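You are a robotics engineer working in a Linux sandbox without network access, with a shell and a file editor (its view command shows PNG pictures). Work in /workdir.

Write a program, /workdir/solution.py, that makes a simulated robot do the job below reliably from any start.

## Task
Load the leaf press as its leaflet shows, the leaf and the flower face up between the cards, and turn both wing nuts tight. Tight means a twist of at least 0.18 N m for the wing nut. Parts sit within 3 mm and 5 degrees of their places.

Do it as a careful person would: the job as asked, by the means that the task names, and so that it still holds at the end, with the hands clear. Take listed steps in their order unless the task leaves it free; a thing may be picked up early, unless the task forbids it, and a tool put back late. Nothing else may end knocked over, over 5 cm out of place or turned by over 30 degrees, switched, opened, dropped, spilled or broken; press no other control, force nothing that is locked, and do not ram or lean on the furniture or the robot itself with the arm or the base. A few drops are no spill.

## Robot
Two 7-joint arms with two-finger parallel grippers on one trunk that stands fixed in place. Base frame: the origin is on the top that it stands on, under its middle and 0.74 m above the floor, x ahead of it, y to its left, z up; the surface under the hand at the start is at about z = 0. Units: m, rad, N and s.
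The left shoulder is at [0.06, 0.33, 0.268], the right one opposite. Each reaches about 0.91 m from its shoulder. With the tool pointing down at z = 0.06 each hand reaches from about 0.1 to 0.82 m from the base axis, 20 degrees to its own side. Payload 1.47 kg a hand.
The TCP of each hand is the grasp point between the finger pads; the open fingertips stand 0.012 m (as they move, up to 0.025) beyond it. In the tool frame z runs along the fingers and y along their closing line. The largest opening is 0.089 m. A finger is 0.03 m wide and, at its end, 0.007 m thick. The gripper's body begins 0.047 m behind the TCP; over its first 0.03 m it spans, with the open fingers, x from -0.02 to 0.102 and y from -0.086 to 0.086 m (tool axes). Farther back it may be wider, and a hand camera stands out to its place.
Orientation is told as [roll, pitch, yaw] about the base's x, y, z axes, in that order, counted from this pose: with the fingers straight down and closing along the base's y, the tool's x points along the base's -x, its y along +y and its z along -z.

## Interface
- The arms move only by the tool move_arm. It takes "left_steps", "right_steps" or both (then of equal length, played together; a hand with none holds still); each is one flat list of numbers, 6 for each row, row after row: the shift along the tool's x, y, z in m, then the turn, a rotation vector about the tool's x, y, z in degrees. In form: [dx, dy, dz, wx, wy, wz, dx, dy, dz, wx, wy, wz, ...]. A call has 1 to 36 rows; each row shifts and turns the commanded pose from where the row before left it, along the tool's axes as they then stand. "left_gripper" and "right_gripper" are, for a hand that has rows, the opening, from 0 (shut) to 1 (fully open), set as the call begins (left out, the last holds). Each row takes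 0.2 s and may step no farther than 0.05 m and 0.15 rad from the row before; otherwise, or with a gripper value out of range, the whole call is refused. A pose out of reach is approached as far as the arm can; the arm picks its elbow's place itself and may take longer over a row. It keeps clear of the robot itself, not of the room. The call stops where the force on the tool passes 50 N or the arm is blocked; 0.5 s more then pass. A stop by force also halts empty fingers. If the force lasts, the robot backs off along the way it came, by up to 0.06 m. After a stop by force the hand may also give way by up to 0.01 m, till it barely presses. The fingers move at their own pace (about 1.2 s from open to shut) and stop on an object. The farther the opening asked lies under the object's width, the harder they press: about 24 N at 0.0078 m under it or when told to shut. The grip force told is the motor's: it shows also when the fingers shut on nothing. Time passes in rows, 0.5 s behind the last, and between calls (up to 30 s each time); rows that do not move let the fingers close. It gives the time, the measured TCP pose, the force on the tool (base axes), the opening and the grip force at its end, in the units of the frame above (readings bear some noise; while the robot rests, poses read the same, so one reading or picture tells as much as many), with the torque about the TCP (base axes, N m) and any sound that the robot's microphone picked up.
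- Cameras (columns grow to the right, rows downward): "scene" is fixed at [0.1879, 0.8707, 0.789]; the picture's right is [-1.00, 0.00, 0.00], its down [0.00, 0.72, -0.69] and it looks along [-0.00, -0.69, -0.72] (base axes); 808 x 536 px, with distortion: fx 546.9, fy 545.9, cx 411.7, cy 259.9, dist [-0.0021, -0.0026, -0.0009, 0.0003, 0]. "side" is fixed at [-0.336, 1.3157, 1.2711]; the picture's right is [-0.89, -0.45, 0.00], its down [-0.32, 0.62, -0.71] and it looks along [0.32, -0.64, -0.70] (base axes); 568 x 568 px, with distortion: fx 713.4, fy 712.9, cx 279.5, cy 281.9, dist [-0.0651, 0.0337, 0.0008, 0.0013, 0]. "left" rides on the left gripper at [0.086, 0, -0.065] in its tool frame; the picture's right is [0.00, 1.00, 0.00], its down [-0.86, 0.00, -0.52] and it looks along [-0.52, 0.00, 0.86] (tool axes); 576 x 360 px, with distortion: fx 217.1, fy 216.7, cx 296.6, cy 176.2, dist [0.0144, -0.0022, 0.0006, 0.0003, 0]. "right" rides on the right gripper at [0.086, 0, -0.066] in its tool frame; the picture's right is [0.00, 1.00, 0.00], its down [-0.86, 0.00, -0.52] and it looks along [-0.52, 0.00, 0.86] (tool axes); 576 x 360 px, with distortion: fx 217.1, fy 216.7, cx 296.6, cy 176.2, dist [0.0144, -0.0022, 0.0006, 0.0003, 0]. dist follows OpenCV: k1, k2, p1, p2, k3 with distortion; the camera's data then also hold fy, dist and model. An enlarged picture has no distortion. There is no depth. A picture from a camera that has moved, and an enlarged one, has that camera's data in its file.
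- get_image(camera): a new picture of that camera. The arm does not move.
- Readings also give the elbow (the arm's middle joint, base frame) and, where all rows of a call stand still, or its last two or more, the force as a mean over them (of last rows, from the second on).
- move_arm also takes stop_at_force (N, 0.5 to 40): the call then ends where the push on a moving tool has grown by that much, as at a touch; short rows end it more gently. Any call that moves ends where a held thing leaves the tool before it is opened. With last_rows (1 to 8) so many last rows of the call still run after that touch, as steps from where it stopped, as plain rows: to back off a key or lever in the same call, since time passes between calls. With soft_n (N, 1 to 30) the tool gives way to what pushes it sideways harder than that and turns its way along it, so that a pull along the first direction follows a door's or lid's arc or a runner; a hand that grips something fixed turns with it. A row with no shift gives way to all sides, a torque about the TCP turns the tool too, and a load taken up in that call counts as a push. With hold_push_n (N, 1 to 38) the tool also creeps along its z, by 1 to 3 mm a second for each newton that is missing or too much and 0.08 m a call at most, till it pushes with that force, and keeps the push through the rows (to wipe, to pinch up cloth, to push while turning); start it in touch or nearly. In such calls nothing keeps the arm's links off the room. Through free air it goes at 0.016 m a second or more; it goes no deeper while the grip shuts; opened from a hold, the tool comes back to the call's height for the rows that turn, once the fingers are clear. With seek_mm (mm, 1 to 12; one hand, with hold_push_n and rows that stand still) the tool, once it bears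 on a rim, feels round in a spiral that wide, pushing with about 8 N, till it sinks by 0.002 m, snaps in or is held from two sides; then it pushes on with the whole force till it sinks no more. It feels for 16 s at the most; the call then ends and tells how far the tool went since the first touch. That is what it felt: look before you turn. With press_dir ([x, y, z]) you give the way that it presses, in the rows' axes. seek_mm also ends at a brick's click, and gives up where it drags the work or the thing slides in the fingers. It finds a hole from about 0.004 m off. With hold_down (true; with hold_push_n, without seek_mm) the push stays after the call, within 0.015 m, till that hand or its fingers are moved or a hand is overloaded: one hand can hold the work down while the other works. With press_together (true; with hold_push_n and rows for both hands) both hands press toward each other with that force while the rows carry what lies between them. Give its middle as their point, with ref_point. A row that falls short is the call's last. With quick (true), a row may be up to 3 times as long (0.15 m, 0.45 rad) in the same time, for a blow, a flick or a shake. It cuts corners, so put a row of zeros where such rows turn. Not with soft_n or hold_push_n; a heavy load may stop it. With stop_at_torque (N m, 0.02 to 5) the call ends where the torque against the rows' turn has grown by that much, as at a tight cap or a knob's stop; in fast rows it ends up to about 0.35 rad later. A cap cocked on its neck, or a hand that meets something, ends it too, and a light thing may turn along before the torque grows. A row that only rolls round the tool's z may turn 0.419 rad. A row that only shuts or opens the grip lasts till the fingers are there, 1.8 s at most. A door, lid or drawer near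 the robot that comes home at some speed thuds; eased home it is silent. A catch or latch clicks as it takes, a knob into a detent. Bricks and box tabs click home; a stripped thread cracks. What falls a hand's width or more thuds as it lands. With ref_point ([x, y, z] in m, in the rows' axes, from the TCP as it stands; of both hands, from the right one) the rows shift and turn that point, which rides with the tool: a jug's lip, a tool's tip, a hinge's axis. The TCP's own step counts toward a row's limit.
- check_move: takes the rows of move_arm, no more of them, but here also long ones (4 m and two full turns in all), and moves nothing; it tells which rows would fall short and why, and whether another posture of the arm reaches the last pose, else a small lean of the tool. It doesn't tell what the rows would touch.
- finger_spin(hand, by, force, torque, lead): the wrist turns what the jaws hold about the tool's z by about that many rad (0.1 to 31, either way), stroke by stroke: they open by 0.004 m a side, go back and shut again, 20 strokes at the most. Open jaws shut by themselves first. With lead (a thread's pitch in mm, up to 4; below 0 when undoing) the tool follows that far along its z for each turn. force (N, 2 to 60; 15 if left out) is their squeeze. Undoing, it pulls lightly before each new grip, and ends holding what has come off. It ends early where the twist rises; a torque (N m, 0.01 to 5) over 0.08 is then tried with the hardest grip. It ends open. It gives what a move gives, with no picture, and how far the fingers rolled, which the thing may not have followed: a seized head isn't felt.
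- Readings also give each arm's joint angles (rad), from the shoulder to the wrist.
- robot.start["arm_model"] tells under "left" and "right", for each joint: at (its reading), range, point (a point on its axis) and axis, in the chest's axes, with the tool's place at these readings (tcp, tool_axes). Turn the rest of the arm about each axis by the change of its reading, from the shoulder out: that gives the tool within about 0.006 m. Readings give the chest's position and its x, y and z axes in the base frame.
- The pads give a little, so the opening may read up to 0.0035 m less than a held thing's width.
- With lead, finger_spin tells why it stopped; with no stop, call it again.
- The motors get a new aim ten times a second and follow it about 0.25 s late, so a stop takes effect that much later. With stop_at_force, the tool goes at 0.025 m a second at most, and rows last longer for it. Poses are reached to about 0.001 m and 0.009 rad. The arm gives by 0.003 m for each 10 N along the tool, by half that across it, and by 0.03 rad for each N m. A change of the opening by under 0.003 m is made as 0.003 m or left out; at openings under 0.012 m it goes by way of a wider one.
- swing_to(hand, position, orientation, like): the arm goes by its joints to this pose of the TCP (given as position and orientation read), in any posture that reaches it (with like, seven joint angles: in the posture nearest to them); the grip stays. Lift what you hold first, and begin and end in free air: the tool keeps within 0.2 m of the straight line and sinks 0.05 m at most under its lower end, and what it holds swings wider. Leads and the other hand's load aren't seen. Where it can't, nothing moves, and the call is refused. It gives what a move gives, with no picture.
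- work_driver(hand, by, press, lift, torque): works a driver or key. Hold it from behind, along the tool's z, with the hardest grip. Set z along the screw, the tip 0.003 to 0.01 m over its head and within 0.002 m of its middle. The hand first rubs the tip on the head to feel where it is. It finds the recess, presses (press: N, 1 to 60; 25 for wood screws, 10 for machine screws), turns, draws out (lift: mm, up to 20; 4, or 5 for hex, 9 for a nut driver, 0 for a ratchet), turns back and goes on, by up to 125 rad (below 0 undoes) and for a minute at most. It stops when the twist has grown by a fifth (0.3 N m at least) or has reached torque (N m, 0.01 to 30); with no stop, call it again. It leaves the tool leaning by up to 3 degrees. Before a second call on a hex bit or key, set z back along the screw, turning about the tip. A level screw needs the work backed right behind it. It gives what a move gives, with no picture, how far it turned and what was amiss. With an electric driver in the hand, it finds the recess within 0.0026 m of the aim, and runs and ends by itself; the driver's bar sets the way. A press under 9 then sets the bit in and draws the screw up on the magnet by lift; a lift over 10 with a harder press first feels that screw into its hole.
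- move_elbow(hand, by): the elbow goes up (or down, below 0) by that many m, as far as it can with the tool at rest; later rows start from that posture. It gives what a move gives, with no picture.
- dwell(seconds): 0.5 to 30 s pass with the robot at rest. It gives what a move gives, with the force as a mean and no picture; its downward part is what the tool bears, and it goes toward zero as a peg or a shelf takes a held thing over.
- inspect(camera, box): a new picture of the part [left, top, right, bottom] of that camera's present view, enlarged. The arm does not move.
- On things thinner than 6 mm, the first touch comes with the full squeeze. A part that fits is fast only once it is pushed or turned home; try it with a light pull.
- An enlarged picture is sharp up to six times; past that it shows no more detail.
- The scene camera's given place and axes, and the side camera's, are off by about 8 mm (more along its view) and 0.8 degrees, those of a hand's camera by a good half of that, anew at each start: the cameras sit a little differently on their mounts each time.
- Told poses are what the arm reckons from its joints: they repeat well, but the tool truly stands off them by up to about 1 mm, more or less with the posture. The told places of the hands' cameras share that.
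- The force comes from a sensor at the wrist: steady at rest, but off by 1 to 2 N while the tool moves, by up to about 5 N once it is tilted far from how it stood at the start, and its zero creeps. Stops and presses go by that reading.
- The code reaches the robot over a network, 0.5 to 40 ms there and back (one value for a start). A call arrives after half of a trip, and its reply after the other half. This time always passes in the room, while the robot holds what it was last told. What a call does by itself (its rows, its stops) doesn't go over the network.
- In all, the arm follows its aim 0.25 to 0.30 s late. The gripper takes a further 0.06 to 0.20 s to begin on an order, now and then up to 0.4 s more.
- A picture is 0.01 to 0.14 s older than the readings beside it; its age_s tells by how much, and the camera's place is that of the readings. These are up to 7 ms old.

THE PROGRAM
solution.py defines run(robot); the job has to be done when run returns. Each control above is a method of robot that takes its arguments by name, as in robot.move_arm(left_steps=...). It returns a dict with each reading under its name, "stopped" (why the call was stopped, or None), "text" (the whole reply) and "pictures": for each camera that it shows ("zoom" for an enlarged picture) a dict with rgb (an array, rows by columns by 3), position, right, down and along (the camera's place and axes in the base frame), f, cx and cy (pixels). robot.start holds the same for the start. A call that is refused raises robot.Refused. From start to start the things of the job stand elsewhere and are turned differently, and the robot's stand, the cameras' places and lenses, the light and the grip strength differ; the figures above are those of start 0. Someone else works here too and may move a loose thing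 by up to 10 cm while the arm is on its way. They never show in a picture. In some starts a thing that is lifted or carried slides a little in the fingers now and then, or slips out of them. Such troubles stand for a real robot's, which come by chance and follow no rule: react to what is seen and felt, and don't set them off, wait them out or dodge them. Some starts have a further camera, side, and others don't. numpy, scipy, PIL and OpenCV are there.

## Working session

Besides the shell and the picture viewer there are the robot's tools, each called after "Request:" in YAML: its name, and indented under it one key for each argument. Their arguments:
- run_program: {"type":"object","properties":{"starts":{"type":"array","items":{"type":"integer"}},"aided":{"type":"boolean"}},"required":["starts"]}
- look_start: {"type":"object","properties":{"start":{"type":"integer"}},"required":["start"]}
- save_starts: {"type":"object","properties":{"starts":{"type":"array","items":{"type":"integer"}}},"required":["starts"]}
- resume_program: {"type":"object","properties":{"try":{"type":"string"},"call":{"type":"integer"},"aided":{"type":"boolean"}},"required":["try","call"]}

Start 0 reads:
t: 0.0
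left_position: [0.4557, 0.4443, 0.3215]
left_orientation: [0.0, 0.0, -0.002]
left_contact_force: [0.0, 0.0, 0.0]
left_moment: [0.0, 0.0, 0.0]
left_grip_width: 0.0887
left_gripper_force: 0.1
left_joint angles: [-1.096, -0.311, 0.7, 2.009, 0.202, 1.377, 2.681]
left_elbow: [0.0668, 0.269, 0.5591]
right_position: [0.5367, 0.0186, 0.2434]
right_orientation: [0.0, 0.0, -0.002]
right_contact_force: [0.0, 0.0, 0.0]
right_moment: [0.0, 0.0, 0.0]
right_grip_width: 0.0887
right_gripper_force: 0.1
right_joint angles: [0.372, 0.424, 0.335, 1.459, -0.141, 1.281, -2.421]
right_elbow: [0.208, -0.2538, 0.5151]
chest position: [-0.0002, -0.0001, 0.2681]
chest axes: [[1.0, 0.0, 0.0], [0.0, 1.0, 0.0], [0.0, 0.0, 1.0]]
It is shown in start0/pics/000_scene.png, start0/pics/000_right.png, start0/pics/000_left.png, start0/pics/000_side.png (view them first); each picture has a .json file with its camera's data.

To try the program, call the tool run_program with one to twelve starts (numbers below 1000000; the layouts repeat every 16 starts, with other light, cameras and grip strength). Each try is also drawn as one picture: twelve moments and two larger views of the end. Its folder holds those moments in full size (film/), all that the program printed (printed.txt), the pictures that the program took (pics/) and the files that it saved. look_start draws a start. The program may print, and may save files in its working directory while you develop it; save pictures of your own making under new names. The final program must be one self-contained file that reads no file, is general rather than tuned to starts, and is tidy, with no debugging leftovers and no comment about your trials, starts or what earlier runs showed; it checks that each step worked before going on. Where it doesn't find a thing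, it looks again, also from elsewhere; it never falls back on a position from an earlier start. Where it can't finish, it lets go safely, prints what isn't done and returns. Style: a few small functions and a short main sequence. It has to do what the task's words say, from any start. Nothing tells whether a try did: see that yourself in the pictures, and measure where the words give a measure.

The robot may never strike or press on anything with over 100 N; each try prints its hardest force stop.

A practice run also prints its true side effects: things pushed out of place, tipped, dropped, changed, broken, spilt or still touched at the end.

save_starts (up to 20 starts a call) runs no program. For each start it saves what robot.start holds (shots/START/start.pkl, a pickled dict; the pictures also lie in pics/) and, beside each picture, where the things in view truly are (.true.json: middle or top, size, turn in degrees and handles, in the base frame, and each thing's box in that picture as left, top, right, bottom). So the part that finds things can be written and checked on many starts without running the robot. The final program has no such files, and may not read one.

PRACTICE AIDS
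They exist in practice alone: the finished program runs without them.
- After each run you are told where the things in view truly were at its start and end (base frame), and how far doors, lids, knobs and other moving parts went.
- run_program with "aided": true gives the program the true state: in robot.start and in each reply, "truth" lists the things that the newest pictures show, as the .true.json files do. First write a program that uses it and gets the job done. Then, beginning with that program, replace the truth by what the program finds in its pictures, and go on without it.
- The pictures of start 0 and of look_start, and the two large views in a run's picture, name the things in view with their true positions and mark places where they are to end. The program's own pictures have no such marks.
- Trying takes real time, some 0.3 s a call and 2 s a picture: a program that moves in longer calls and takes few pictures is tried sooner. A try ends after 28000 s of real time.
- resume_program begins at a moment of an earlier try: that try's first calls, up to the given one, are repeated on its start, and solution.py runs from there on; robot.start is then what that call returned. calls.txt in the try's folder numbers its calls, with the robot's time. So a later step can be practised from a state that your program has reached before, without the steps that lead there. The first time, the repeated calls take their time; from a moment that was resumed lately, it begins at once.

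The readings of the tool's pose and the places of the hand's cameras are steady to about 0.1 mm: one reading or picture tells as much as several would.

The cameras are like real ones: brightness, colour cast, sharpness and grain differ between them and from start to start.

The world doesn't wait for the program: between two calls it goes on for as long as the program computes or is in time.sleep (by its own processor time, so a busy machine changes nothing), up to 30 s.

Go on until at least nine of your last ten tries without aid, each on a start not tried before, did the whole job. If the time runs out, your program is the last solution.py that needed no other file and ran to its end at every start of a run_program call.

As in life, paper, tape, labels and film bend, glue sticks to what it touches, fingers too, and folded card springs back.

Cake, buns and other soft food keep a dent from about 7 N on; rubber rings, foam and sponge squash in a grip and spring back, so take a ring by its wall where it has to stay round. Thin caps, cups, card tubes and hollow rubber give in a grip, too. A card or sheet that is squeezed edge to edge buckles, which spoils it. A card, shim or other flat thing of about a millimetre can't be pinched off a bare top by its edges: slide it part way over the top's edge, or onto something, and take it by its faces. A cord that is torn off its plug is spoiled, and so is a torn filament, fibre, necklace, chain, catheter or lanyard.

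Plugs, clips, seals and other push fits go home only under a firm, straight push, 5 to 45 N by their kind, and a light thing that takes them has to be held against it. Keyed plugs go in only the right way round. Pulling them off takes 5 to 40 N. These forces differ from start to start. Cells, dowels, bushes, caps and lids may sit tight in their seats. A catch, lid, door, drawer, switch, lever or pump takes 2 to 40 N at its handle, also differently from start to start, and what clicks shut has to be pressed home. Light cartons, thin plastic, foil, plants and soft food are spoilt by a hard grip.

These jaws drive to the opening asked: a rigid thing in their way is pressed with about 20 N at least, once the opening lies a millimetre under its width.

```bash
cd /workdir; ls -laR . | head -50; cat start0/pics/*.json; nproc; free -g; python3 -c "import cv2,scipy,numpy;print(cv2.__version__,scipy.__version__,numpy.__version__)"
```

```text
.:
total 16
drwxr-xr-x  4 agent agent 4096 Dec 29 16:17 .
drwxr-xr-x 22 root  root  4096 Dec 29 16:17 ..
drwxr-xr-x  2 agent agent 4096 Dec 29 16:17 pics
drwxr-xr-x  3 agent agent 4096 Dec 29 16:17 start0

./pics:
total 8
drwxr-xr-x 2 agent agent 4096 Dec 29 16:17 .
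drwxr-xr-x 4 agent agent 4096 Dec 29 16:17 ..

./start0:
total 12
drwxr-xr-x 3 agent agent 4096 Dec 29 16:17 .
drwxr-xr-x 4 agent agent 4096 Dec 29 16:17 ..
drwxr-xr-x 2 agent agent 4096 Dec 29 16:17 pics

./start0/pics:
total 1820
drwxr-xr-x 2 agent agent   4096 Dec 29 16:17 .
drwxr-xr-x 3 agent agent   4096 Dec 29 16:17 ..
-rw-r--r-- 1 agent agent    273 Jan  1  1970 000_left.json
-rw-r--r-- 1 agent agent 327223 Jan  1  1970 000_left.png
-rw-r--r-- 1 agent agent    273 Jan  1  1970 000_right.json
-rw-r--r-- 1 agent agent 307332 Jan  1  1970 000_right.png
-rw-r--r-- 1 agent agent    274 Jan  1  1970 000_scene.json
-rw-r--r-- 1 agent agent 712197 Jan  1  1970 000_scene.png
-rw-r--r-- 1 agent agent    277 Jan  1  1970 000_side.json
-rw-r--r-- 1 agent agent 485389 Jan  1  1970 000_side.png
{"position": [0.37, 0.4447, 0.3868], "right": [0.0019, 1.0, -0.0005], "down": [0.8562, -0.0014, 0.5166], "along": [0.5166, -0.0015, -0.8562], "f": 217.1, "cx": 296.6, "cy": 176.2, "fy": 216.7, "dist": [0.0144, -0.0022, 0.0006, 0.0003, 0], "model": "radial", "age_s": 0.113}{"position": [0.4497, 0.0185, 0.31], "right": [0.0023, 1.0, -0.0016], "down": [0.8558, -0.0012, 0.5174], "along": [0.5174, -0.0025, -0.8558], "f": 217.1, "cx": 296.6, "cy": 176.2, "fy": 216.7, "dist": [0.0144, -0.0022, 0.0006, 0.0003, 0], "model": "radial", "age_s": 0.108}{"position": [0.1879, 0.8707, 0.789], "right": [-1.0, 0.0011, 0.0], "down": [0.0008, 0.7208, -0.6931], "along": [-0.0007, -0.6931, -0.7208], "f": 546.9, "cx": 411.7, "cy": 259.9, "fy": 545.9, "dist": [-0.0021, -0.0026, -0.0009, 0.0003, 0], "model": "radial", "age_s": 0.103}{"position": [-0.336, 1.3157, 1.2711], "right": [-0.8918, -0.4523, 0.0], "down": [-0.3167, 0.6245, -0.7139], "along": [0.3229, -0.6367, -0.7002], "f": 713.4, "cx": 279.5, "cy": 281.9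, "fy": 712.9, "dist": [-0.0651, 0.0337, 0.0008, 0.0013, 0], "model": "radial", "age_s": 0.114}2
               total        used        free      shared  buff/cache   available
Mem:               3           0           3           0           0           3
Swap:              0           0           0
4.12.0 1.16.1 2.3.5
```

View /workdir/start0/pics/000_scene.png

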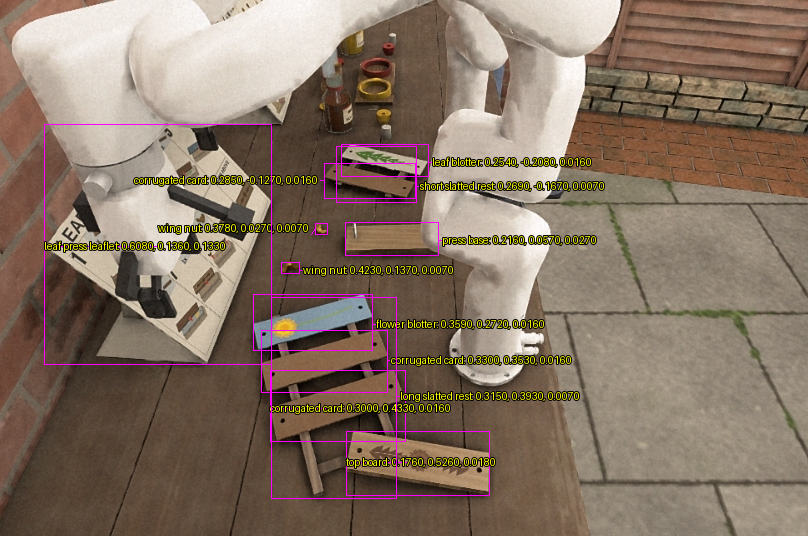

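View /workdir/start0/pics/000_right.png

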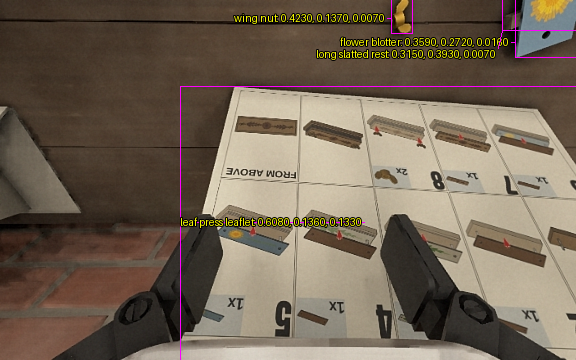

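View /workdir/start0/pics/000_left.png

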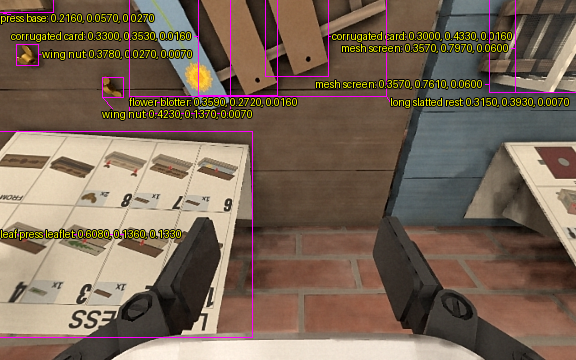

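View /workdir/start0/pics/000_side.png

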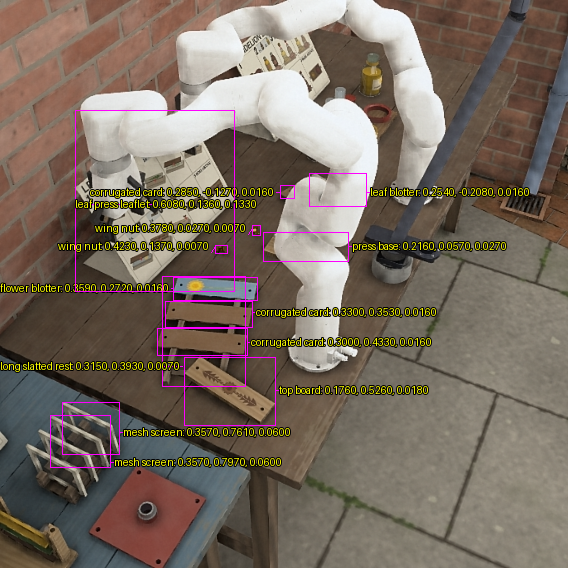

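Request:
save_starts:
  starts: [0,1,2,3,4,5,6,7,8,9,10,11,12,13,14,15]

```text
shots/0: start.pkl, pics/000_scene.true.json, pics/000_right.true.json, pics/000_left.true.json, pics/000_side.true.json
shots/1: start.pkl, pics/000_scene.true.json, pics/000_right.true.json, pics/000_left.true.json, pics/000_side.true.json
shots/2: start.pkl, pics/000_scene.true.json, pics/000_right.true.json, pics/000_left.true.json, pics/000_side.true.json
shots/3: start.pkl, pics/000_scene.true.json, pics/000_right.true.json, pics/000_left.true.json, pics/000_side.true.json
shots/4: start.pkl, pics/000_scene.true.json, pics/000_right.true.json, pics/000_left.true.json, pics/000_side.true.json
shots/5: start.pkl, pics/000_scene.true.json, pics/000_right.true.json, pics/000_left.true.json, pics/000_side.true.json
shots/6: start.pkl, pics/000_scene.true.json, pics/000_right.true.json, pics/000_left.true.json, pics/000_side.true.json
shots/7: start.pkl, pics/000_scene.true.json, pics/000_right.true.json, pics/000_left.true.json, pics/000_side.true.json
shots/8: start.pkl, pics/000_scene.true.json, pics/000_right.true.json, pics/000_left.true.json, pics/000_side.true.json
shots/9: start.pkl, pics/000_scene.true.json, pics/000_right.true.json, pics/000_left.true.json, pics/000_side.true.json
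shots/10: start.pkl, pics/000_scene.true.json, pics/000_right.true.json, pics/000_left.true.json, pics/000_side.true.json
shots/11: start.pkl, pics/000_scene.true.json, pics/000_right.true.json, pics/000_left.true.json, pics/000_side.true.json
shots/12: start.pkl, pics/000_scene.true.json, pics/000_right.true.json, pics/000_left.true.json, pics/000_side.true.json
shots/13: start.pkl, pics/000_scene.true.json, pics/000_right.true.json, pics/000_left.true.json, pics/000_side.true.json
shots/14: start.pkl, pics/000_scene.true.json, pics/000_right.true.json, pics/000_left.true.json, pics/000_side.true.json
shots/15: start.pkl, pics/000_scene.true.json, pics/000_right.true.json, pics/000_left.true.json, pics/000_side.true.json
```

Request:
look_start:
  start: 1

```text
t: 0.0
left_position: [0.3813, 0.0898, 0.2875]
left_orientation: [0.0, -0.002, -0.002]
left_contact_force: [0.0, 0.0, 0.0]
left_moment: [0.0, 0.0, 0.0]
left_grip_width: 0.089
left_gripper_force: 0.0
left_joint angles: [0.843, -0.265, -0.178, 2.142, -0.049, 1.26, -2.457]
left_elbow: [0.0491, 0.3561, 0.5639]
right_position: [0.3718, -0.2754, 0.3182]
right_orientation: [-0.003, -0.004, 0.0]
right_contact_force: [0.0, 0.0, 0.0]
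right_moment: [0.0, 0.0, 0.0]
right_grip_width: 0.089
right_gripper_force: 0.1
right_joint angles: [1.244, -0.834, -0.71, 2.258, -0.508, 1.58, -2.426]
right_elbow: [0.0309, -0.521, 0.495]
chest position: [-0.0001, -0.0001, 0.268]
chest axes: [[1.0, -0.0004, 0.0], [0.0004, 1.0, 0.0], [0.0, 0.0, 1.0]]
pictures: runs/002_start1/pics/000_scene.png, runs/002_start1/pics/000_right.png, runs/002_start1/pics/000_left.png, runs/002_start1/pics/000_side.png
```

```bash
cd /workdir; cat shots/0/pics/000_scene.true.json; echo; python3 -c "
import pickle
d=pickle.load(open('shots/0/start.pkl','rb'))
for k,v in d.items():
    if k=='pictures':
        for c,p in v.items(): print(c,{a:(b if a!='rgb' else b.shape) for a,b in p.items()})
    else: print(k,':',v)
"; ls shots/*/pics | head -30
```

```text
{"time_s": 0.0, "things": [{"name": "press base", "centre": [0.216, 0.057, 0.027], "size": [0.21, 0.072, 0.054], "yaw": 2.0, "tilt": 0, "foot_top_z": [0.0, 0.054], "box": [345, 222, 438, 255]}, {"name": "corrugated card", "centre": [0.33, 0.353, 0.016], "size": [0.2, 0.056, 0.004], "yaw": 20.0, "tilt": 0, "foot_top_z": [0.014, 0.018], "box": [261, 330, 387, 392]}, {"name": "leaf blotter", "centre": [0.254, -0.208, 0.016], "size": [0.2, 0.056, 0.003], "yaw": -21.0, "tilt": 0, "foot_top_z": [0.014, 0.017], "box": [341, 144, 428, 176]}, {"name": "corrugated card", "centre": [0.3, 0.433, 0.016], "size": [0.2, 0.056, 0.004], "yaw": 20.0, "tilt": 0, "foot_top_z": [0.014, 0.018], "box": [270, 370, 405, 441]}, {"name": "flower blotter", "centre": [0.359, 0.272, 0.016], "size": [0.2, 0.056, 0.003], "yaw": 20.0, "tilt": 0, "foot_top_z": [0.014, 0.017], "box": [253, 294, 372, 350]}, {"name": "corrugated card", "centre": [0.285, -0.127, 0.016], "size": [0.2, 0.056, 0.004], "yaw": -21.0, "tilt": 0,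 "foot_top_z": [0.014, 0.018], "box": [324, 163, 415, 198]}, {"name": "top board", "centre": [0.176, 0.526, 0.018], "size": [0.2, 0.056, 0.012], "yaw": 174.0, "tilt": 7, "foot_top_z": [0.0, 0.036], "box": [346, 431, 489, 495]}, {"name": "wing nut", "centre": [0.423, 0.137, 0.007], "size": [0.033, 0.014, 0.018], "yaw": -157.0, "tilt": 90, "foot_top_z": [0.0, 0.014], "box": [281, 262, 299, 273]}, {"name": "wing nut", "centre": [0.378, 0.027, 0.007], "size": [0.033, 0.014, 0.018], "yaw": -50.0, "tilt": 90, "foot_top_z": [0.0, 0.014], "box": [315, 223, 327, 234]}, {"name": "leaf press leaflet", "centre": [0.608, 0.136, 0.133], "size": [0.42, 0.193, 0.265], "yaw": -94.0, "tilt": 0, "foot_top_z": [0.0, 0.265], "box": [44, 124, 271, 364]}, {"name": "long slatted rest", "centre": [0.315, 0.393, 0.007], "size": [0.33, 0.134, 0.014], "yaw": -70.0, "tilt": 0, "foot_top_z": [0.0, 0.014], "box": [271, 297, 396, 498]}, {"name": "short slatted rest", "centre": [0.269, -0.167, 0.007], "size": [0.158, 0.134, 0.014], "yaw": -111.0, "tilt": 0, "foot_top_z": [0.0, 0.014], "box": [336, 146, 416, 202]}, {"name": "mesh screen", "centre": [0.357, 0.761, 0.06], "size": [0.118, 0.006, 0.099], "yaw": 0.0, "tilt": 0, "foot_top_z": [0.01, 0.109]}, {"name": "mesh screen", "centre": [0.357, 0.797, 0.06], "size": [0.118, 0.006, 0.099], "yaw": 0.0, "tilt": 0, "foot_top_z": [0.01, 0.109]}]}
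stopped : None
text : t: 0.0
left_position: [0.4557, 0.4443, 0.3215]
left_orientation: [0.0, 0.0, -0.002]
left_contact_force: [0.0, 0.0, 0.0]
left_moment: [0.0, 0.0, 0.0]
left_grip_width: 0.0887
left_gripper_force: 0.1
left_joint angles: [-1.096, -0.311, 0.7, 2.009, 0.202, 1.377, 2.681]
left_elbow: [0.0668, 0.269, 0.5591]
right_position: [0.5367, 0.0186, 0.2434]
right_orientation: [0.0, 0.0, -0.002]
right_contact_force: [0.0, 0.0, 0.0]
right_moment: [0.0, 0.0, 0.0]
right_grip_width: 0.0887
right_gripper_force: 0.1
right_joint angles: [0.372, 0.424, 0.335, 1.459, -0.141, 1.281, -2.421]
right_elbow: [0.208, -0.2538, 0.5151]
chest position: [-0.0002, -0.0001, 0.2681]
chest axes: [[1.0, 0.0, 0.0], [0.0, 1.0, 0.0], [0.0, 0.0, 1.0]]
t : 0.0
left_position : [0.4557, 0.4443, 0.3215]
left_orientation : [0.0, 0.0, -0.002]
left_contact_force : [0.0, 0.0, 0.0]
left_moment : [0.0, 0.0, 0.0]
left_grip_width : 0.0887
left_gripper_force : 0.1
left_joint angles : [-1.096, -0.311, 0.7, 2.009, 0.202, 1.377, 2.681]
left_elbow : [0.0668, 0.269, 0.5591]
right_position : [0.5367, 0.0186, 0.2434]
right_orientation : [0.0, 0.0, -0.002]
right_contact_force : [0.0, 0.0, 0.0]
right_moment : [0.0, 0.0, 0.0]
right_grip_width : 0.0887
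right_gripper_force : 0.1
right_joint angles : [0.372, 0.424, 0.335, 1.459, -0.141, 1.281, -2.421]
right_elbow : [0.208, -0.2538, 0.5151]
chest position : [-0.0002, -0.0001, 0.2681]
chest axes : [[1.0, 0.0, 0.0], [0.0, 1.0, 0.0], [0.0, 0.0, 1.0]]
scene {'position': array([0.1879, 0.8707, 0.789 ]), 'right': array([-1.    ,  0.0011,  0.    ]), 'down': array([ 0.0008,  0.7208, -0.6931]), 'along': array([-7.000e-04, -6.931e-01, -7.208e-01]), 'f': 546.9, 'cx': 411.7, 'cy': 259.9, 'fy': 545.9, 'dist': array([-0.0021, -0.0026, -0.0009,  0.0003,  0.    ]), 'model': 'radial', 'age_s': 0.103, 'rgb': (536, 808, 3)}
right {'position': array([0.4497, 0.0185, 0.31  ]), 'right': array([ 0.0023,  1.    , -0.0016]), 'down': array([ 0.8558, -0.0012,  0.5174]), 'along': array([ 0.5174, -0.0025, -0.8558]), 'f': 217.1, 'cx': 296.6, 'cy': 176.2, 'fy': 216.7, 'dist': array([ 0.0144, -0.0022,  0.0006,  0.0003,  0.    ]), 'model': 'radial', 'age_s': 0.108, 'rgb': (360, 576, 3)}
left {'position': array([0.37  , 0.4447, 0.3868]), 'right': array([ 1.9e-03,  1.0e+00, -5.0e-04]), 'down': array([ 0.8562, -0.0014,  0.5166]), 'along': array([ 0.5166, -0.0015, -0.8562]), 'f': 217.1, 'cx': 296.6, 'cy': 176.2, 'fy': 216.7, 'dist': array([ 0.0144, -0.0022,  0.0006,  0.0003,  0.    ]), 'model': 'radial', 'age_s': 0.113, 'rgb': (360, 576, 3)}
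side {'position': array([-0.336 ,  1.3157,  1.2711]), 'right': array([-0.8918, -0.4523,  0.    ]), 'down': array([-0.3167,  0.6245, -0.7139]), 'along': array([ 0.3229, -0.6367, -0.7002]), 'f': 713.4, 'cx': 279.5, 'cy': 281.9, 'fy': 712.9, 'dist': array([-0.0651,  0.0337,  0.0008,  0.0013,  0.    ]), 'model': 'radial', 'age_s': 0.114, 'rgb': (568, 568, 3)}
arm_model : {'left': {'at': [-1.09624, -0.31137, 0.69988, 2.00887, 0.20159, 1.37776, 2.68083], 'range': [[-3.05433, 3.05433], [-2.02458, 2.05949], [-3.05433, 3.05433], [-0.05236, 3.15905], [-3.05433, 3.05433], [-1.65806, 3.10669], [-3.05433, 3.05433]], 'point': [[0.06, 0.33, 0.0], [0.06, 0.33, 0.0], [0.019, 0.2501, 0.2789], [0.0665, 0.2687, 0.2912], [0.3877, 0.4104, 0.3002], [0.3877, 0.4104, 0.3002], [0.4558, 0.4442, 0.2032]], 'axis': [[0.0, 0.0, -1.0], [-0.8895, 0.4569, 0.0], [0.14, 0.2725, -0.9519], [-0.4002, 0.8949, 0.1974], [-0.8796, -0.4356, 0.1915], [-0.4436, 0.8962, 0.0008], [0.0001, -0.0008, 1.0]], 'slides': [False, False, False, False, False, False, False], 'tcp': [0.4558, 0.4443, 0.0534], 'tool_axes': [[-1.0, 0.0011, 0.0001], [0.0011, 1.0, 0.0008], [-0.0001, 0.0008, -1.0]]}, 'right': {'at': [0.37123, 0.42481, 0.33423, 1.45927, -0.14207, 1.2809, -2.42164], 'range': [[-3.05433, 3.05433], [-2.02458, 2.05949], [-3.05433, 3.05433], [-0.05236, 3.15905], [-3.05433, 3.05433], [-1.65806, 3.10669], [-3.05433, 3.05433]], 'point': [[0.06, -0.33, 0.0], [0.06, -0.33, 0.0], [0.1725, -0.2862, 0.267], [0.2084, -0.2537, 0.2465], [0.4792, -0.0315, 0.2223], [0.4792, -0.0315, 0.2223], [0.5365, 0.0185, 0.1253]], 'axis': [[0.0, 0.0, 1.0], [-0.3628, 0.9319, 0.0], [0.3841, 0.1495, 0.9111], [-0.6212, 0.7719, 0.1352], [0.7215, 0.6307, -0.2856], [-0.6583, 0.7528, -0.0005], [0.0005, -0.0002, -1.0]], 'slides': [False, False, False, False,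 False, False, False], 'tcp': [0.5366, 0.0185, -0.0245], 'tool_axes': [[-1.0, 0.0015, -0.0005], [0.0015, 1.0, -0.0002], [0.0005, -0.0002, -1.0]]}}
shots/0/pics:
000_left.json
000_left.png
000_left.true.json
000_right.json
000_right.png
000_right.true.json
000_scene.json
000_scene.png
000_scene.true.json
000_side.json
000_side.png
000_side.true.json

shots/1/pics:
000_left.json
000_left.png
000_left.true.json
000_right.json
000_right.png
000_right.true.json
000_scene.json
000_scene.png
000_scene.true.json
000_side.json
000_side.png
000_side.true.json

shots/10/pics:
000_left.json
```

View /workdir/runs/002_start1/pics/000_scene.png

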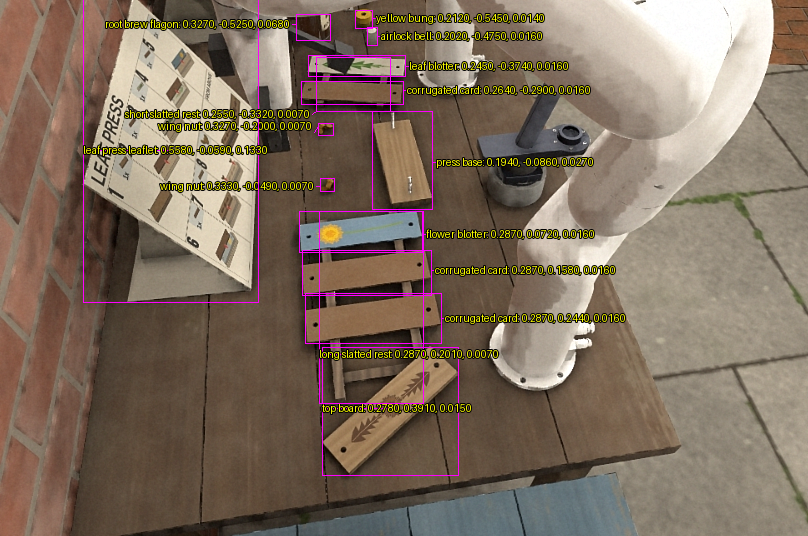

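```bash
cd /workdir; mkdir -p dev; python3 -c "
import cv2,numpy as np,json,pickle
for g in range(4):
    ims=[]
    for s in range(4*g,4*g+4):
        d=pickle.load(open(f'shots/{s}/start.pkl','rb'))
        im=d['pictures']['scene']['rgb'][:,:,::-1].copy()
        im=cv2.resize(im,(808,536))
        cv2.putText(im,str(s),(10,30),0,1,(0,0,255),2); ims.append(im)
    cv2.imwrite(f'dev/m{g}.png',np.vstack([np.hstack(ims[:2]),np.hstack(ims[2:])]))
for s in range(16):
    d=pickle.load(open(f'shots/{s}/start.pkl','rb'))
    print('---',s,list(d['pictures']),d['pictures']['scene']['position'],d['pictures']['scene']['rgb'].shape,'L',d['left_position'],d['left_orientation'],'R',d['right_position'], d['arm_model']['left']['point'][0], d['chest position'])
    seen={}
    for c in d['pictures']:
        for t in json.load(open(f'shots/{s}/pics/000_{c}.true.json'))['things']:
            seen[(t['name'],tuple(t['centre']))]=t
    for k,t in sorted(seen.items()):
        if any(w in t['name'] for w in ['press','card','blotter','board','nut','rest']):
            print('   ',t['name'],t['centre'],t['size'],t['yaw'],t['tilt'])
"
```

```text
--- 0 ['scene', 'right', 'left', 'side'] [0.1879 0.8707 0.789 ] (536, 808, 3) L [0.4557, 0.4443, 0.3215] [0.0, 0.0, -0.002] R [0.5367, 0.0186, 0.2434] [0.06, 0.33, 0.0] [-0.0002, -0.0001, 0.2681]
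    corrugated card [0.285, -0.127, 0.016] [0.2, 0.056, 0.004] -21.0 0
    corrugated card [0.3, 0.433, 0.016] [0.2, 0.056, 0.004] 20.0 0
    corrugated card [0.33, 0.353, 0.016] [0.2, 0.056, 0.004] 20.0 0
    flower blotter [0.359, 0.272, 0.016] [0.2, 0.056, 0.003] 20.0 0
    leaf blotter [0.254, -0.208, 0.016] [0.2, 0.056, 0.003] -21.0 0
    leaf press leaflet [0.608, 0.136, 0.133] [0.42, 0.193, 0.265] -94.0 0
    long slatted rest [0.315, 0.393, 0.007] [0.33, 0.134, 0.014] -70.0 0
    press base [0.216, 0.057, 0.027] [0.21, 0.072, 0.054] 2.0 0
    short slatted rest [0.269, -0.167, 0.007] [0.158, 0.134, 0.014] -111.0 0
    top board [0.176, 0.526, 0.018] [0.2, 0.056, 0.012] 174.0 7
    wing nut [0.378, 0.027, 0.007] [0.033, 0.014, 0.018] -50.0 90
    wing nut [0.423, 0.137, 0.007] [0.033, 0.014, 0.018] -157.0 90
--- 1 ['scene', 'right', 'left', 'side'] [0.2966 0.7185 0.8101] (536, 808, 3) L [0.3813, 0.0898, 0.2875] [0.0, -0.002, -0.002] R [0.3718, -0.2754, 0.3182] [0.06, 0.33, 0.0] [-0.0001, -0.0001, 0.268]
    corrugated card [0.264, -0.29, 0.016] [0.2, 0.056, 0.004] -13.0 0
    corrugated card [0.287, 0.158, 0.016] [0.2, 0.056, 0.004] 0.0 0
    corrugated card [0.287, 0.244, 0.016] [0.2, 0.056, 0.004] 0.0 0
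    flower blotter [0.287, 0.072, 0.016] [0.2, 0.056, 0.003] 0.0 0
    leaf blotter [0.245, -0.374, 0.016] [0.2, 0.056, 0.003] -13.0 0
    leaf press leaflet [0.558, -0.059, 0.133] [0.42, 0.193, 0.265] -92.0 0
    long slatted rest [0.287, 0.201, 0.007] [0.33, 0.134, 0.014] -90.0 0
    press base [0.194, -0.086, 0.027] [0.21, 0.072, 0.054] -88.0 0
    short slatted rest [0.255, -0.332, 0.007] [0.158, 0.134, 0.014] -103.0 0
    top board [0.278, 0.391, 0.015] [0.2, 0.056, 0.012] -146.0 5
    wing nut [0.327, -0.2, 0.007] [0.033, 0.014, 0.018] -145.0 90
    wing nut [0.333, -0.049, 0.007] [0.033, 0.014, 0.018] 55.0 90
--- 2 ['scene', 'right', 'left', 'side'] [ 0.4733 -0.9633  1.2924] (536, 808, 3) L [0.4628, -0.0002, 0.2726] [0.0, 0.0, 0.0] R [0.2572, -0.6785, 0.2746] [0.06, 0.33, 0.0] [0.0, -0.0, 0.2681]
    corrugated card [0.263, 0.103, 0.016] [0.2, 0.056, 0.004] -7.0 0
    corrugated card [0.273, 0.189, 0.016] [0.2, 0.056, 0.004] -7.0 0
    corrugated card [0.378, -0.355, 0.016] [0.2, 0.056, 0.004] -9.0 0
    flower blotter [0.253, 0.018, 0.016] [0.2, 0.056, 0.003] -7.0 0
    leaf blotter [0.364, -0.44, 0.016] [0.2, 0.056, 0.003] -9.0 0
    leaf press leaflet [0.565, -0.06, 0.133] [0.42, 0.193, 0.265] -93.0 0
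    press base [0.259, -0.194, 0.027] [0.21, 0.072, 0.054] 16.0 0
    top board [0.368, 0.348, 0.006] [0.2, 0.056, 0.012] -42.0 0
    wing nut [0.338, -0.079, 0.007] [0.033, 0.014, 0.018] 11.0 90
    wing nut [0.397, -0.14, 0.007] [0.033, 0.014, 0.018] -88.0 90
--- 3 ['scene', 'right', 'left', 'side'] [-0.0745 -0.4549  0.9198] (536, 808, 3) L [0.3853, 0.0689, 0.2811] [0.0, 0.0, 0.0] R [0.4076, -0.2192, 0.2908] [0.06, 0.33, 0.0] [0.0, 0.0001, 0.2681]
    corrugated card [0.245, 0.159, 0.016] [0.2, 0.056, 0.004] -1.0 0
    corrugated card [0.247, 0.245, 0.016] [0.2, 0.056, 0.004] -1.0 0
    corrugated card [0.291, -0.279, 0.016] [0.2, 0.056, 0.004] 0.0 0
    flower blotter [0.243, 0.073, 0.016] [0.2, 0.056, 0.003] -1.0 0
    leaf blotter [0.291, -0.365, 0.016] [0.2, 0.056, 0.003] 0.0 0
    leaf press leaflet [0.511, 0.035, 0.133] [0.42, 0.193, 0.265] -91.0 0
    long slatted rest [0.246, 0.202, 0.007] [0.33, 0.134, 0.014] -91.0 0
    press base [0.215, -0.089, 0.027] [0.21, 0.072, 0.054] -85.0 0
    short slatted rest [0.291, -0.322, 0.007] [0.158, 0.134, 0.014] -90.0 0
    top board [0.256, 0.389, 0.014] [0.2, 0.056, 0.012] 50.0 6
    wing nut [0.294, -0.113, 0.007] [0.033, 0.014, 0.018] 137.0 90
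    wing nut [0.362, -0.112, 0.007] [0.033, 0.014, 0.018] 51.0 90
--- 4 ['scene', 'right', 'left', 'side'] [0.4892 0.9003 0.8469] (536, 808, 3) L [0.0683, 0.7305, 0.2851] [0.0, 0.0, 0.0] R [0.4586, 0.0646, 0.2506] [0.06, 0.33, 0.0] [-0.0001, -0.0001, 0.2678]
    corrugated card [0.227, -0.068, 0.016] [0.2, 0.056, 0.004] 5.0 0
    corrugated card [0.263, 0.472, 0.016] [0.2, 0.056, 0.004] -9.0 0
    corrugated card [0.277, 0.557, 0.016] [0.2, 0.056, 0.004] -9.0 0
    flower blotter [0.249, 0.387, 0.016] [0.2, 0.056, 0.003] -9.0 0
    leaf blotter [0.235, -0.153, 0.016] [0.2, 0.056, 0.003] 5.0 0
    leaf press leaflet [0.614, 0.232, 0.133] [0.42, 0.193, 0.265] -94.0 0
    long slatted rest [0.27, 0.514, 0.007] [0.33, 0.134, 0.014] -99.0 0
    press base [0.23, 0.155, 0.027] [0.21, 0.072, 0.054] 164.0 0
    short slatted rest [0.231, -0.11, 0.007] [0.158, 0.134, 0.014] -85.0 0
    top board [0.391, 0.6, 0.016] [0.2, 0.056, 0.012] 136.0 6
    wing nut [0.333, 0.251, 0.007] [0.033, 0.014, 0.018] -177.0 90
    wing nut [0.43, 0.138, 0.007] [0.033, 0.014, 0.018] -92.0 90
--- 5 ['scene', 'right', 'left', 'side'] [-0.1132 -0.5313  0.8811] (536, 808, 3) L [0.4625, 0.0041, 0.3248] [0.0, 0.0, -0.002] R [0.3782, -0.2662, 0.3046] [0.06, 0.33, 0.0] [0.0001, 0.0, 0.268]
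    corrugated card [0.267, 0.19, 0.016] [0.2, 0.056, 0.004] 2.0 0
    corrugated card [0.271, 0.104, 0.016] [0.2, 0.056, 0.004] 2.0 0
    corrugated card [0.339, -0.331, 0.016] [0.2, 0.056, 0.004] -16.0 0
    flower blotter [0.274, 0.018, 0.016] [0.2, 0.056, 0.003] 2.0 0
    leaf blotter [0.316, -0.414, 0.016] [0.2, 0.056, 0.003] -16.0 0
    leaf press leaflet [0.598, -0.205, 0.133] [0.42, 0.193, 0.265] -88.0 0
    long slatted rest [0.269, 0.147, 0.007] [0.33, 0.134, 0.014] -88.0 0
    press base [0.192, -0.167, 0.027] [0.21, 0.072, 0.054] 159.0 0
    short slatted rest [0.328, -0.373, 0.007] [0.158, 0.134, 0.014] -106.0 0
    top board [0.302, 0.329, 0.016] [0.2, 0.056, 0.012] -97.0 14
    wing nut [0.352, -0.222, 0.007] [0.033, 0.014, 0.018] 107.0 90
    wing nut [0.412, -0.133, 0.007] [0.033, 0.014, 0.018] 12.0 90
--- 6 ['scene', 'right', 'left', 'side'] [0.0688 0.9378 0.6876] (536, 808, 3) L [0.3777, 0.3911, 0.3203] [0.0, 0.0, -0.001] R [0.4622, -0.0226, 0.2992] [0.06, 0.33, 0.0] [-0.0001, 0.0002, 0.2681]
    corrugated card [0.202, -0.114, 0.016] [0.2, 0.056, 0.004] 15.0 0
    corrugated card [0.32, 0.296, 0.016] [0.2, 0.056, 0.004] -2.0 0
    corrugated card [0.323, 0.382, 0.016] [0.2, 0.056, 0.004] -2.0 0
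    flower blotter [0.317, 0.21, 0.016] [0.2, 0.056, 0.003] -2.0 0
    leaf blotter [0.225, -0.197, 0.016] [0.2, 0.056, 0.003] 15.0 0
    leaf press leaflet [0.588, 0.156, 0.133] [0.42, 0.193, 0.265] -99.0 0
    long slatted rest [0.322, 0.339, 0.007] [0.33, 0.134, 0.014] -92.0 0
    press base [0.233, 0.06, 0.027] [0.21, 0.072, 0.054] -174.0 0
    short slatted rest [0.213, -0.156, 0.007] [0.158, 0.134, 0.014] -75.0 0
    top board [0.243, 0.52, 0.017] [0.2, 0.056, 0.012] -64.0 9
    wing nut [0.359, -0.034, 0.007] [0.033, 0.014, 0.018] -18.0 90
    wing nut [0.428, 0.102, 0.007] [0.033, 0.014, 0.018] -52.0 90
--- 7 ['scene', 'right', 'left', 'side'] [0.4117 1.0697 0.99  ] (536, 808, 3) L [0.4042, 0.2272, 0.3409] [0.002, -0.002, 0.002] R [0.4518, -0.0993, 0.2443] [0.06, 0.33, 0.0] [0.0001, -0.0, 0.268]
    corrugated card [0.249, 0.278, 0.016] [0.2, 0.056, 0.004] -19.0 0
    corrugated card [0.277, 0.359, 0.016] [0.2, 0.056, 0.004] -19.0 0
    corrugated card [0.292, -0.269, 0.016] [0.2, 0.056, 0.004] 5.0 0
    flower blotter [0.22, 0.197, 0.016] [0.2, 0.056, 0.003] -19.0 0
    leaf blotter [0.299, -0.355, 0.016] [0.2, 0.056, 0.003] 5.0 0
    leaf press leaflet [0.602, 0.039, 0.133] [0.42, 0.193, 0.265] -94.0 0
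    long slatted rest [0.263, 0.318, 0.007] [0.33, 0.134, 0.014] -109.0 0
    press base [0.255, -0.012, 0.027] [0.21, 0.072, 0.054] -97.0 0
    short slatted rest [0.296, -0.312, 0.007] [0.158, 0.134, 0.014] -85.0 0
    top board [0.391, 0.418, 0.018] [0.2, 0.056, 0.012] 157.0 7
    wing nut [0.335, -0.009, 0.007] [0.033, 0.014, 0.018] -97.0 90
    wing nut [0.38, -0.012, 0.007] [0.033, 0.014, 0.018] 136.0 90
--- 8 ['scene', 'right', 'left', 'side'] [-0.2373 -0.3726  0.9477] (536, 808, 3) L [0.4105, 0.2141, 0.2817] [0.0, 0.0, 0.0] R [0.4222, -0.1902, 0.2438] [0.06, 0.33, 0.0] [-0.0, -0.0001, 0.2681]
    corrugated card [0.292, 0.295, 0.016] [0.2, 0.056, 0.004] 1.0 0
    corrugated card [0.294, 0.209, 0.016] [0.2, 0.056, 0.004] 1.0 0
    corrugated card [0.299, -0.274, 0.016] [0.2, 0.056, 0.004] -2.0 0
    flower blotter [0.295, 0.123, 0.016] [0.2, 0.056, 0.003] 1.0 0
    leaf blotter [0.296, -0.36, 0.016] [0.2, 0.056, 0.003] -2.0 0
    leaf press leaflet [0.567, 0.026, 0.133] [0.42, 0.193, 0.265] -93.0 0
    long slatted rest [0.293, 0.252, 0.007] [0.33, 0.134, 0.014] -89.0 0
    press base [0.202, -0.046, 0.027] [0.21, 0.072, 0.054] 47.0 0
    short slatted rest [0.297, -0.317, 0.007] [0.158, 0.134, 0.014] -92.0 0
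    top board [0.448, 0.473, 0.006] [0.2, 0.056, 0.012] -179.0 0
    wing nut [0.337, -0.096, 0.007] [0.033, 0.014, 0.018] -25.0 90
    wing nut [0.423, -0.118, 0.007] [0.033, 0.014, 0.018] 31.0 90
--- 9 ['scene', 'right', 'left', 'side'] [0.5898 0.9974 0.68  ] (536, 808, 3) L [0.0691, 0.7302, 0.3472] [0.0, 0.0, -0.002] R [0.4613, 0.0336, 0.2394] [0.06, 0.33, 0.0] [0.0001, -0.0, 0.2679]
    corrugated card [0.18, -0.007, 0.016] [0.2, 0.056, 0.004] 30.0 0
    corrugated card [0.241, 0.466, 0.016] [0.2, 0.056, 0.004] 8.0 0
    corrugated card [0.252, 0.381, 0.016] [0.2, 0.056, 0.004] 8.0 0
    flower blotter [0.263, 0.295, 0.016] [0.2, 0.056, 0.003] 8.0 0
    leaf blotter [0.222, -0.082, 0.016] [0.2, 0.056, 0.003] 30.0 0
    leaf press leaflet [0.602, 0.13, 0.133] [0.42, 0.193, 0.265] -81.0 0
    press base [0.226, 0.147, 0.027] [0.21, 0.072, 0.054] -13.0 0
    short slatted rest [0.201, -0.044, 0.007] [0.158, 0.134, 0.014] -60.0 0
    top board [0.181, 0.546, 0.02] [0.2, 0.056, 0.012] -150.0 0
    wing nut [0.405, 0.07, 0.009] [0.033, 0.014, 0.018] -81.0 0
    wing nut [0.428, 0.167, 0.007] [0.033, 0.014, 0.018] -141.0 90
--- 10 ['scene', 'right', 'left', 'side'] [-0.1291  0.1689  1.0926] (536, 808, 3) L [0.4574, -0.0721, 0.2197] [0.0, 0.0, -0.002] R [0.3443, -0.451, 0.2465] [0.06, 0.33, 0.0] [0.0001, 0.0001, 0.2681]
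    corrugated card [0.209, 0.147, 0.016] [0.2, 0.056, 0.004] 6.0 0
    corrugated card [0.218, 0.062, 0.016] [0.2, 0.056, 0.004] 6.0 0
    corrugated card [0.291, -0.397, 0.016] [0.2, 0.056, 0.004] -11.0 0
    flower blotter [0.227, -0.024, 0.016] [0.2, 0.056, 0.003] 6.0 0
    leaf blotter [0.275, -0.481, 0.016] [0.2, 0.056, 0.003] -11.0 0
    leaf press leaflet [0.531, -0.092, 0.133] [0.42, 0.193, 0.265] -87.0 0
    long slatted rest [0.213, 0.105, 0.007] [0.33, 0.134, 0.014] -84.0 0
    press base [0.166, -0.183, 0.027] [0.21, 0.072, 0.054] 11.0 0
    short slatted rest [0.283, -0.439, 0.007] [0.158, 0.134, 0.014] -101.0 0
    top board [0.364, 0.31, 0.006] [0.2, 0.056, 0.012] -77.0 0
    wing nut [0.315, -0.243, 0.007] [0.033, 0.014, 0.018] -150.0 90
    wing nut [0.318, -0.158, 0.007] [0.033, 0.014, 0.018] -178.0 90
--- 11 ['scene', 'right', 'left', 'side'] [0.4935 0.7166 0.6376] (536, 808, 3) L [0.3838, 0.0773, 0.3464] [0.0, 0.0, 0.0] R [0.3886, -0.2508, 0.3216] [0.06, 0.33, 0.0] [-0.0002, -0.0, 0.2681]
    corrugated card [0.224, 0.185, 0.016] [0.2, 0.056, 0.004] -9.0 0
    corrugated card [0.238, 0.27, 0.016] [0.2, 0.056, 0.004] -9.0 0
    corrugated card [0.241, -0.27, 0.016] [0.2, 0.056, 0.004] 6.0 0
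    flower blotter [0.21, 0.1, 0.016] [0.2, 0.056, 0.003] -9.0 0
    leaf blotter [0.25, -0.355, 0.016] [0.2, 0.056, 0.003] 6.0 0
    leaf press leaflet [0.556, -0.135, 0.133] [0.42, 0.193, 0.265] -85.0 0
    long slatted rest [0.231, 0.227, 0.007] [0.33, 0.134, 0.014] -99.0 0
    press base [0.196, -0.077, 0.027] [0.21, 0.072, 0.054] 111.0 0
    short slatted rest [0.245, -0.312, 0.007] [0.158, 0.134, 0.014] -84.0 0
    top board [0.234, 0.372, 0.02] [0.2, 0.056, 0.012] 175.0 0
    wing nut [0.319, -0.144, 0.007] [0.033, 0.014, 0.018] 7.0 90
    wing nut [0.334, -0.087, 0.007] [0.033, 0.014, 0.018] -50.0 90
--- 12 ['scene', 'right', 'left', 'side'] [0.5313 0.4238 0.9021] (536, 808, 3) L [0.3848, -0.0746, 0.3436] [0.0, 0.0, 0.0] R [0.3701, -0.5232, 0.3189] [0.06, 0.33, 0.0] [0.0001, 0.0001, 0.268]
    corrugated card [0.251, -0.389, 0.016] [0.2, 0.056, 0.004] -14.0 0
    corrugated card [0.3, 0.05, 0.016] [0.2, 0.056, 0.004] -2.0 0
    corrugated card [0.303, 0.136, 0.016] [0.2, 0.056, 0.004] -2.0 0
    flower blotter [0.296, -0.036, 0.016] [0.2, 0.056, 0.003] -2.0 0
    leaf blotter [0.229, -0.472, 0.016] [0.2, 0.056, 0.003] -14.0 0
    leaf press leaflet [0.546, -0.193, 0.133] [0.42, 0.193, 0.265] -85.0 0
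    long slatted rest [0.302, 0.093, 0.007] [0.33, 0.134, 0.014] -92.0 0
    press base [0.095, -0.178, 0.027] [0.21, 0.072, 0.054] 148.0 0
    short slatted rest [0.24, -0.43, 0.007] [0.158, 0.134, 0.014] -104.0 0
    top board [0.197, 0.27, 0.006] [0.2, 0.056, 0.012] 60.0 0
    wing nut [0.354, -0.297, 0.007] [0.033, 0.014, 0.018] -96.0 90
    wing nut [0.374, -0.173, 0.007] [0.033, 0.014, 0.018] 145.0 90
--- 13 ['scene', 'right', 'left', 'side'] [0.4549 0.7792 0.6213] (536, 808, 3) L [0.4607, 0.0425, 0.2687] [0.0, 0.002, -0.003] R [0.4168, -0.3337, 0.2466] [0.06, 0.33, 0.0] [-0.0, 0.0, 0.2681]
    corrugated card [0.207, 0.047, 0.016] [0.2, 0.056, 0.004] -18.0 0
    corrugated card [0.234, 0.129, 0.016] [0.2, 0.056, 0.004] -18.0 0
    corrugated card [0.279, -0.283, 0.016] [0.2, 0.056, 0.004] -2.0 0
    flower blotter [0.179, -0.035, 0.016] [0.2, 0.056, 0.003] -18.0 0
    leaf blotter [0.276, -0.369, 0.016] [0.2, 0.056, 0.003] -2.0 0
    leaf press leaflet [0.579, -0.136, 0.133] [0.42, 0.193, 0.265] -85.0 0
    long slatted rest [0.22, 0.088, 0.007] [0.33, 0.134, 0.014] -108.0 0
    press base [0.191, -0.161, 0.027] [0.21, 0.072, 0.054] -179.0 0
    short slatted rest [0.277, -0.326, 0.007] [0.158, 0.134, 0.014] -92.0 0
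    top board [0.335, 0.349, 0.006] [0.2, 0.056, 0.012] 169.0 0
    wing nut [0.333, -0.17, 0.007] [0.033, 0.014, 0.018] -40.0 90
    wing nut [0.403, -0.029, 0.007] [0.033, 0.014, 0.018] -169.0 90
--- 14 ['scene', 'right', 'left', 'side'] [ 0.1317 -0.968   0.8022] (536, 808, 3) L [0.4206, 0.3108, 0.2637] [0.0, 0.0, 0.0] R [0.3893, -0.0428, 0.2834] [0.06, 0.33, 0.0] [0.0001, 0.0001, 0.2679]
    corrugated card [0.237, -0.127, 0.016] [0.2, 0.056, 0.004] -11.0 0
    corrugated card [0.339, 0.314, 0.016] [0.2, 0.056, 0.004] 0.0 0
    corrugated card [0.34, 0.4, 0.016] [0.2, 0.056, 0.004] 0.0 0
    flower blotter [0.339, 0.228, 0.016] [0.2, 0.056, 0.003] 0.0 0
    leaf blotter [0.221, -0.212, 0.016] [0.2, 0.056, 0.003] -11.0 0
    leaf press leaflet [0.587, 0.146, 0.133] [0.42, 0.193, 0.265] -80.0 0
    long slatted rest [0.339, 0.357, 0.007] [0.33, 0.134, 0.014] -90.0 0
    press base [0.272, 0.047, 0.027] [0.21, 0.072, 0.054] -92.0 0
    short slatted rest [0.229, -0.17, 0.007] [0.158, 0.134, 0.014] -101.0 0
    top board [0.403, 0.533, 0.019] [0.2, 0.056, 0.012] -125.0 7
    wing nut [0.355, 0.117, 0.007] [0.033, 0.014, 0.018] -133.0 90
    wing nut [0.383, 0.0, 0.007] [0.033, 0.014, 0.018] 137.0 90
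--- 15 ['scene', 'right', 'left', 'side'] [ 0.3458 -0.616   0.6631] (536, 808, 3) L [0.4265, 0.4, 0.2771] [0.0, 0.0, 0.0] R [0.4627, 0.0005, 0.3436] [0.06, 0.33, 0.0] [0.0002, -0.0, 0.2681]
    corrugated card [0.241, -0.129, 0.016] [0.2, 0.056, 0.004] -6.0 0
    corrugated card [0.336, 0.304, 0.016] [0.2, 0.056, 0.004] -3.0 0
    corrugated card [0.34, 0.39, 0.016] [0.2, 0.056, 0.004] -3.0 0
    flower blotter [0.332, 0.218, 0.016] [0.2, 0.056, 0.003] -3.0 0
    leaf blotter [0.233, -0.215, 0.016] [0.2, 0.056, 0.003] -6.0 0
    leaf press leaflet [0.612, 0.117, 0.133] [0.42, 0.193, 0.265] -93.0 0
    long slatted rest [0.338, 0.347, 0.007] [0.33, 0.134, 0.014] -93.0 0
    press base [0.182, 0.016, 0.027] [0.21, 0.072, 0.054] -173.0 0
    short slatted rest [0.237, -0.172, 0.007] [0.158, 0.134, 0.014] -96.0 0
    top board [0.318, 0.539, 0.014] [0.2, 0.056, 0.012] 144.0 4
    wing nut [0.276, 0.13, 0.007] [0.033, 0.014, 0.018] -77.0 90
    wing nut [0.409, 0.12, 0.009] [0.033, 0.014, 0.018] -129.0 0
```

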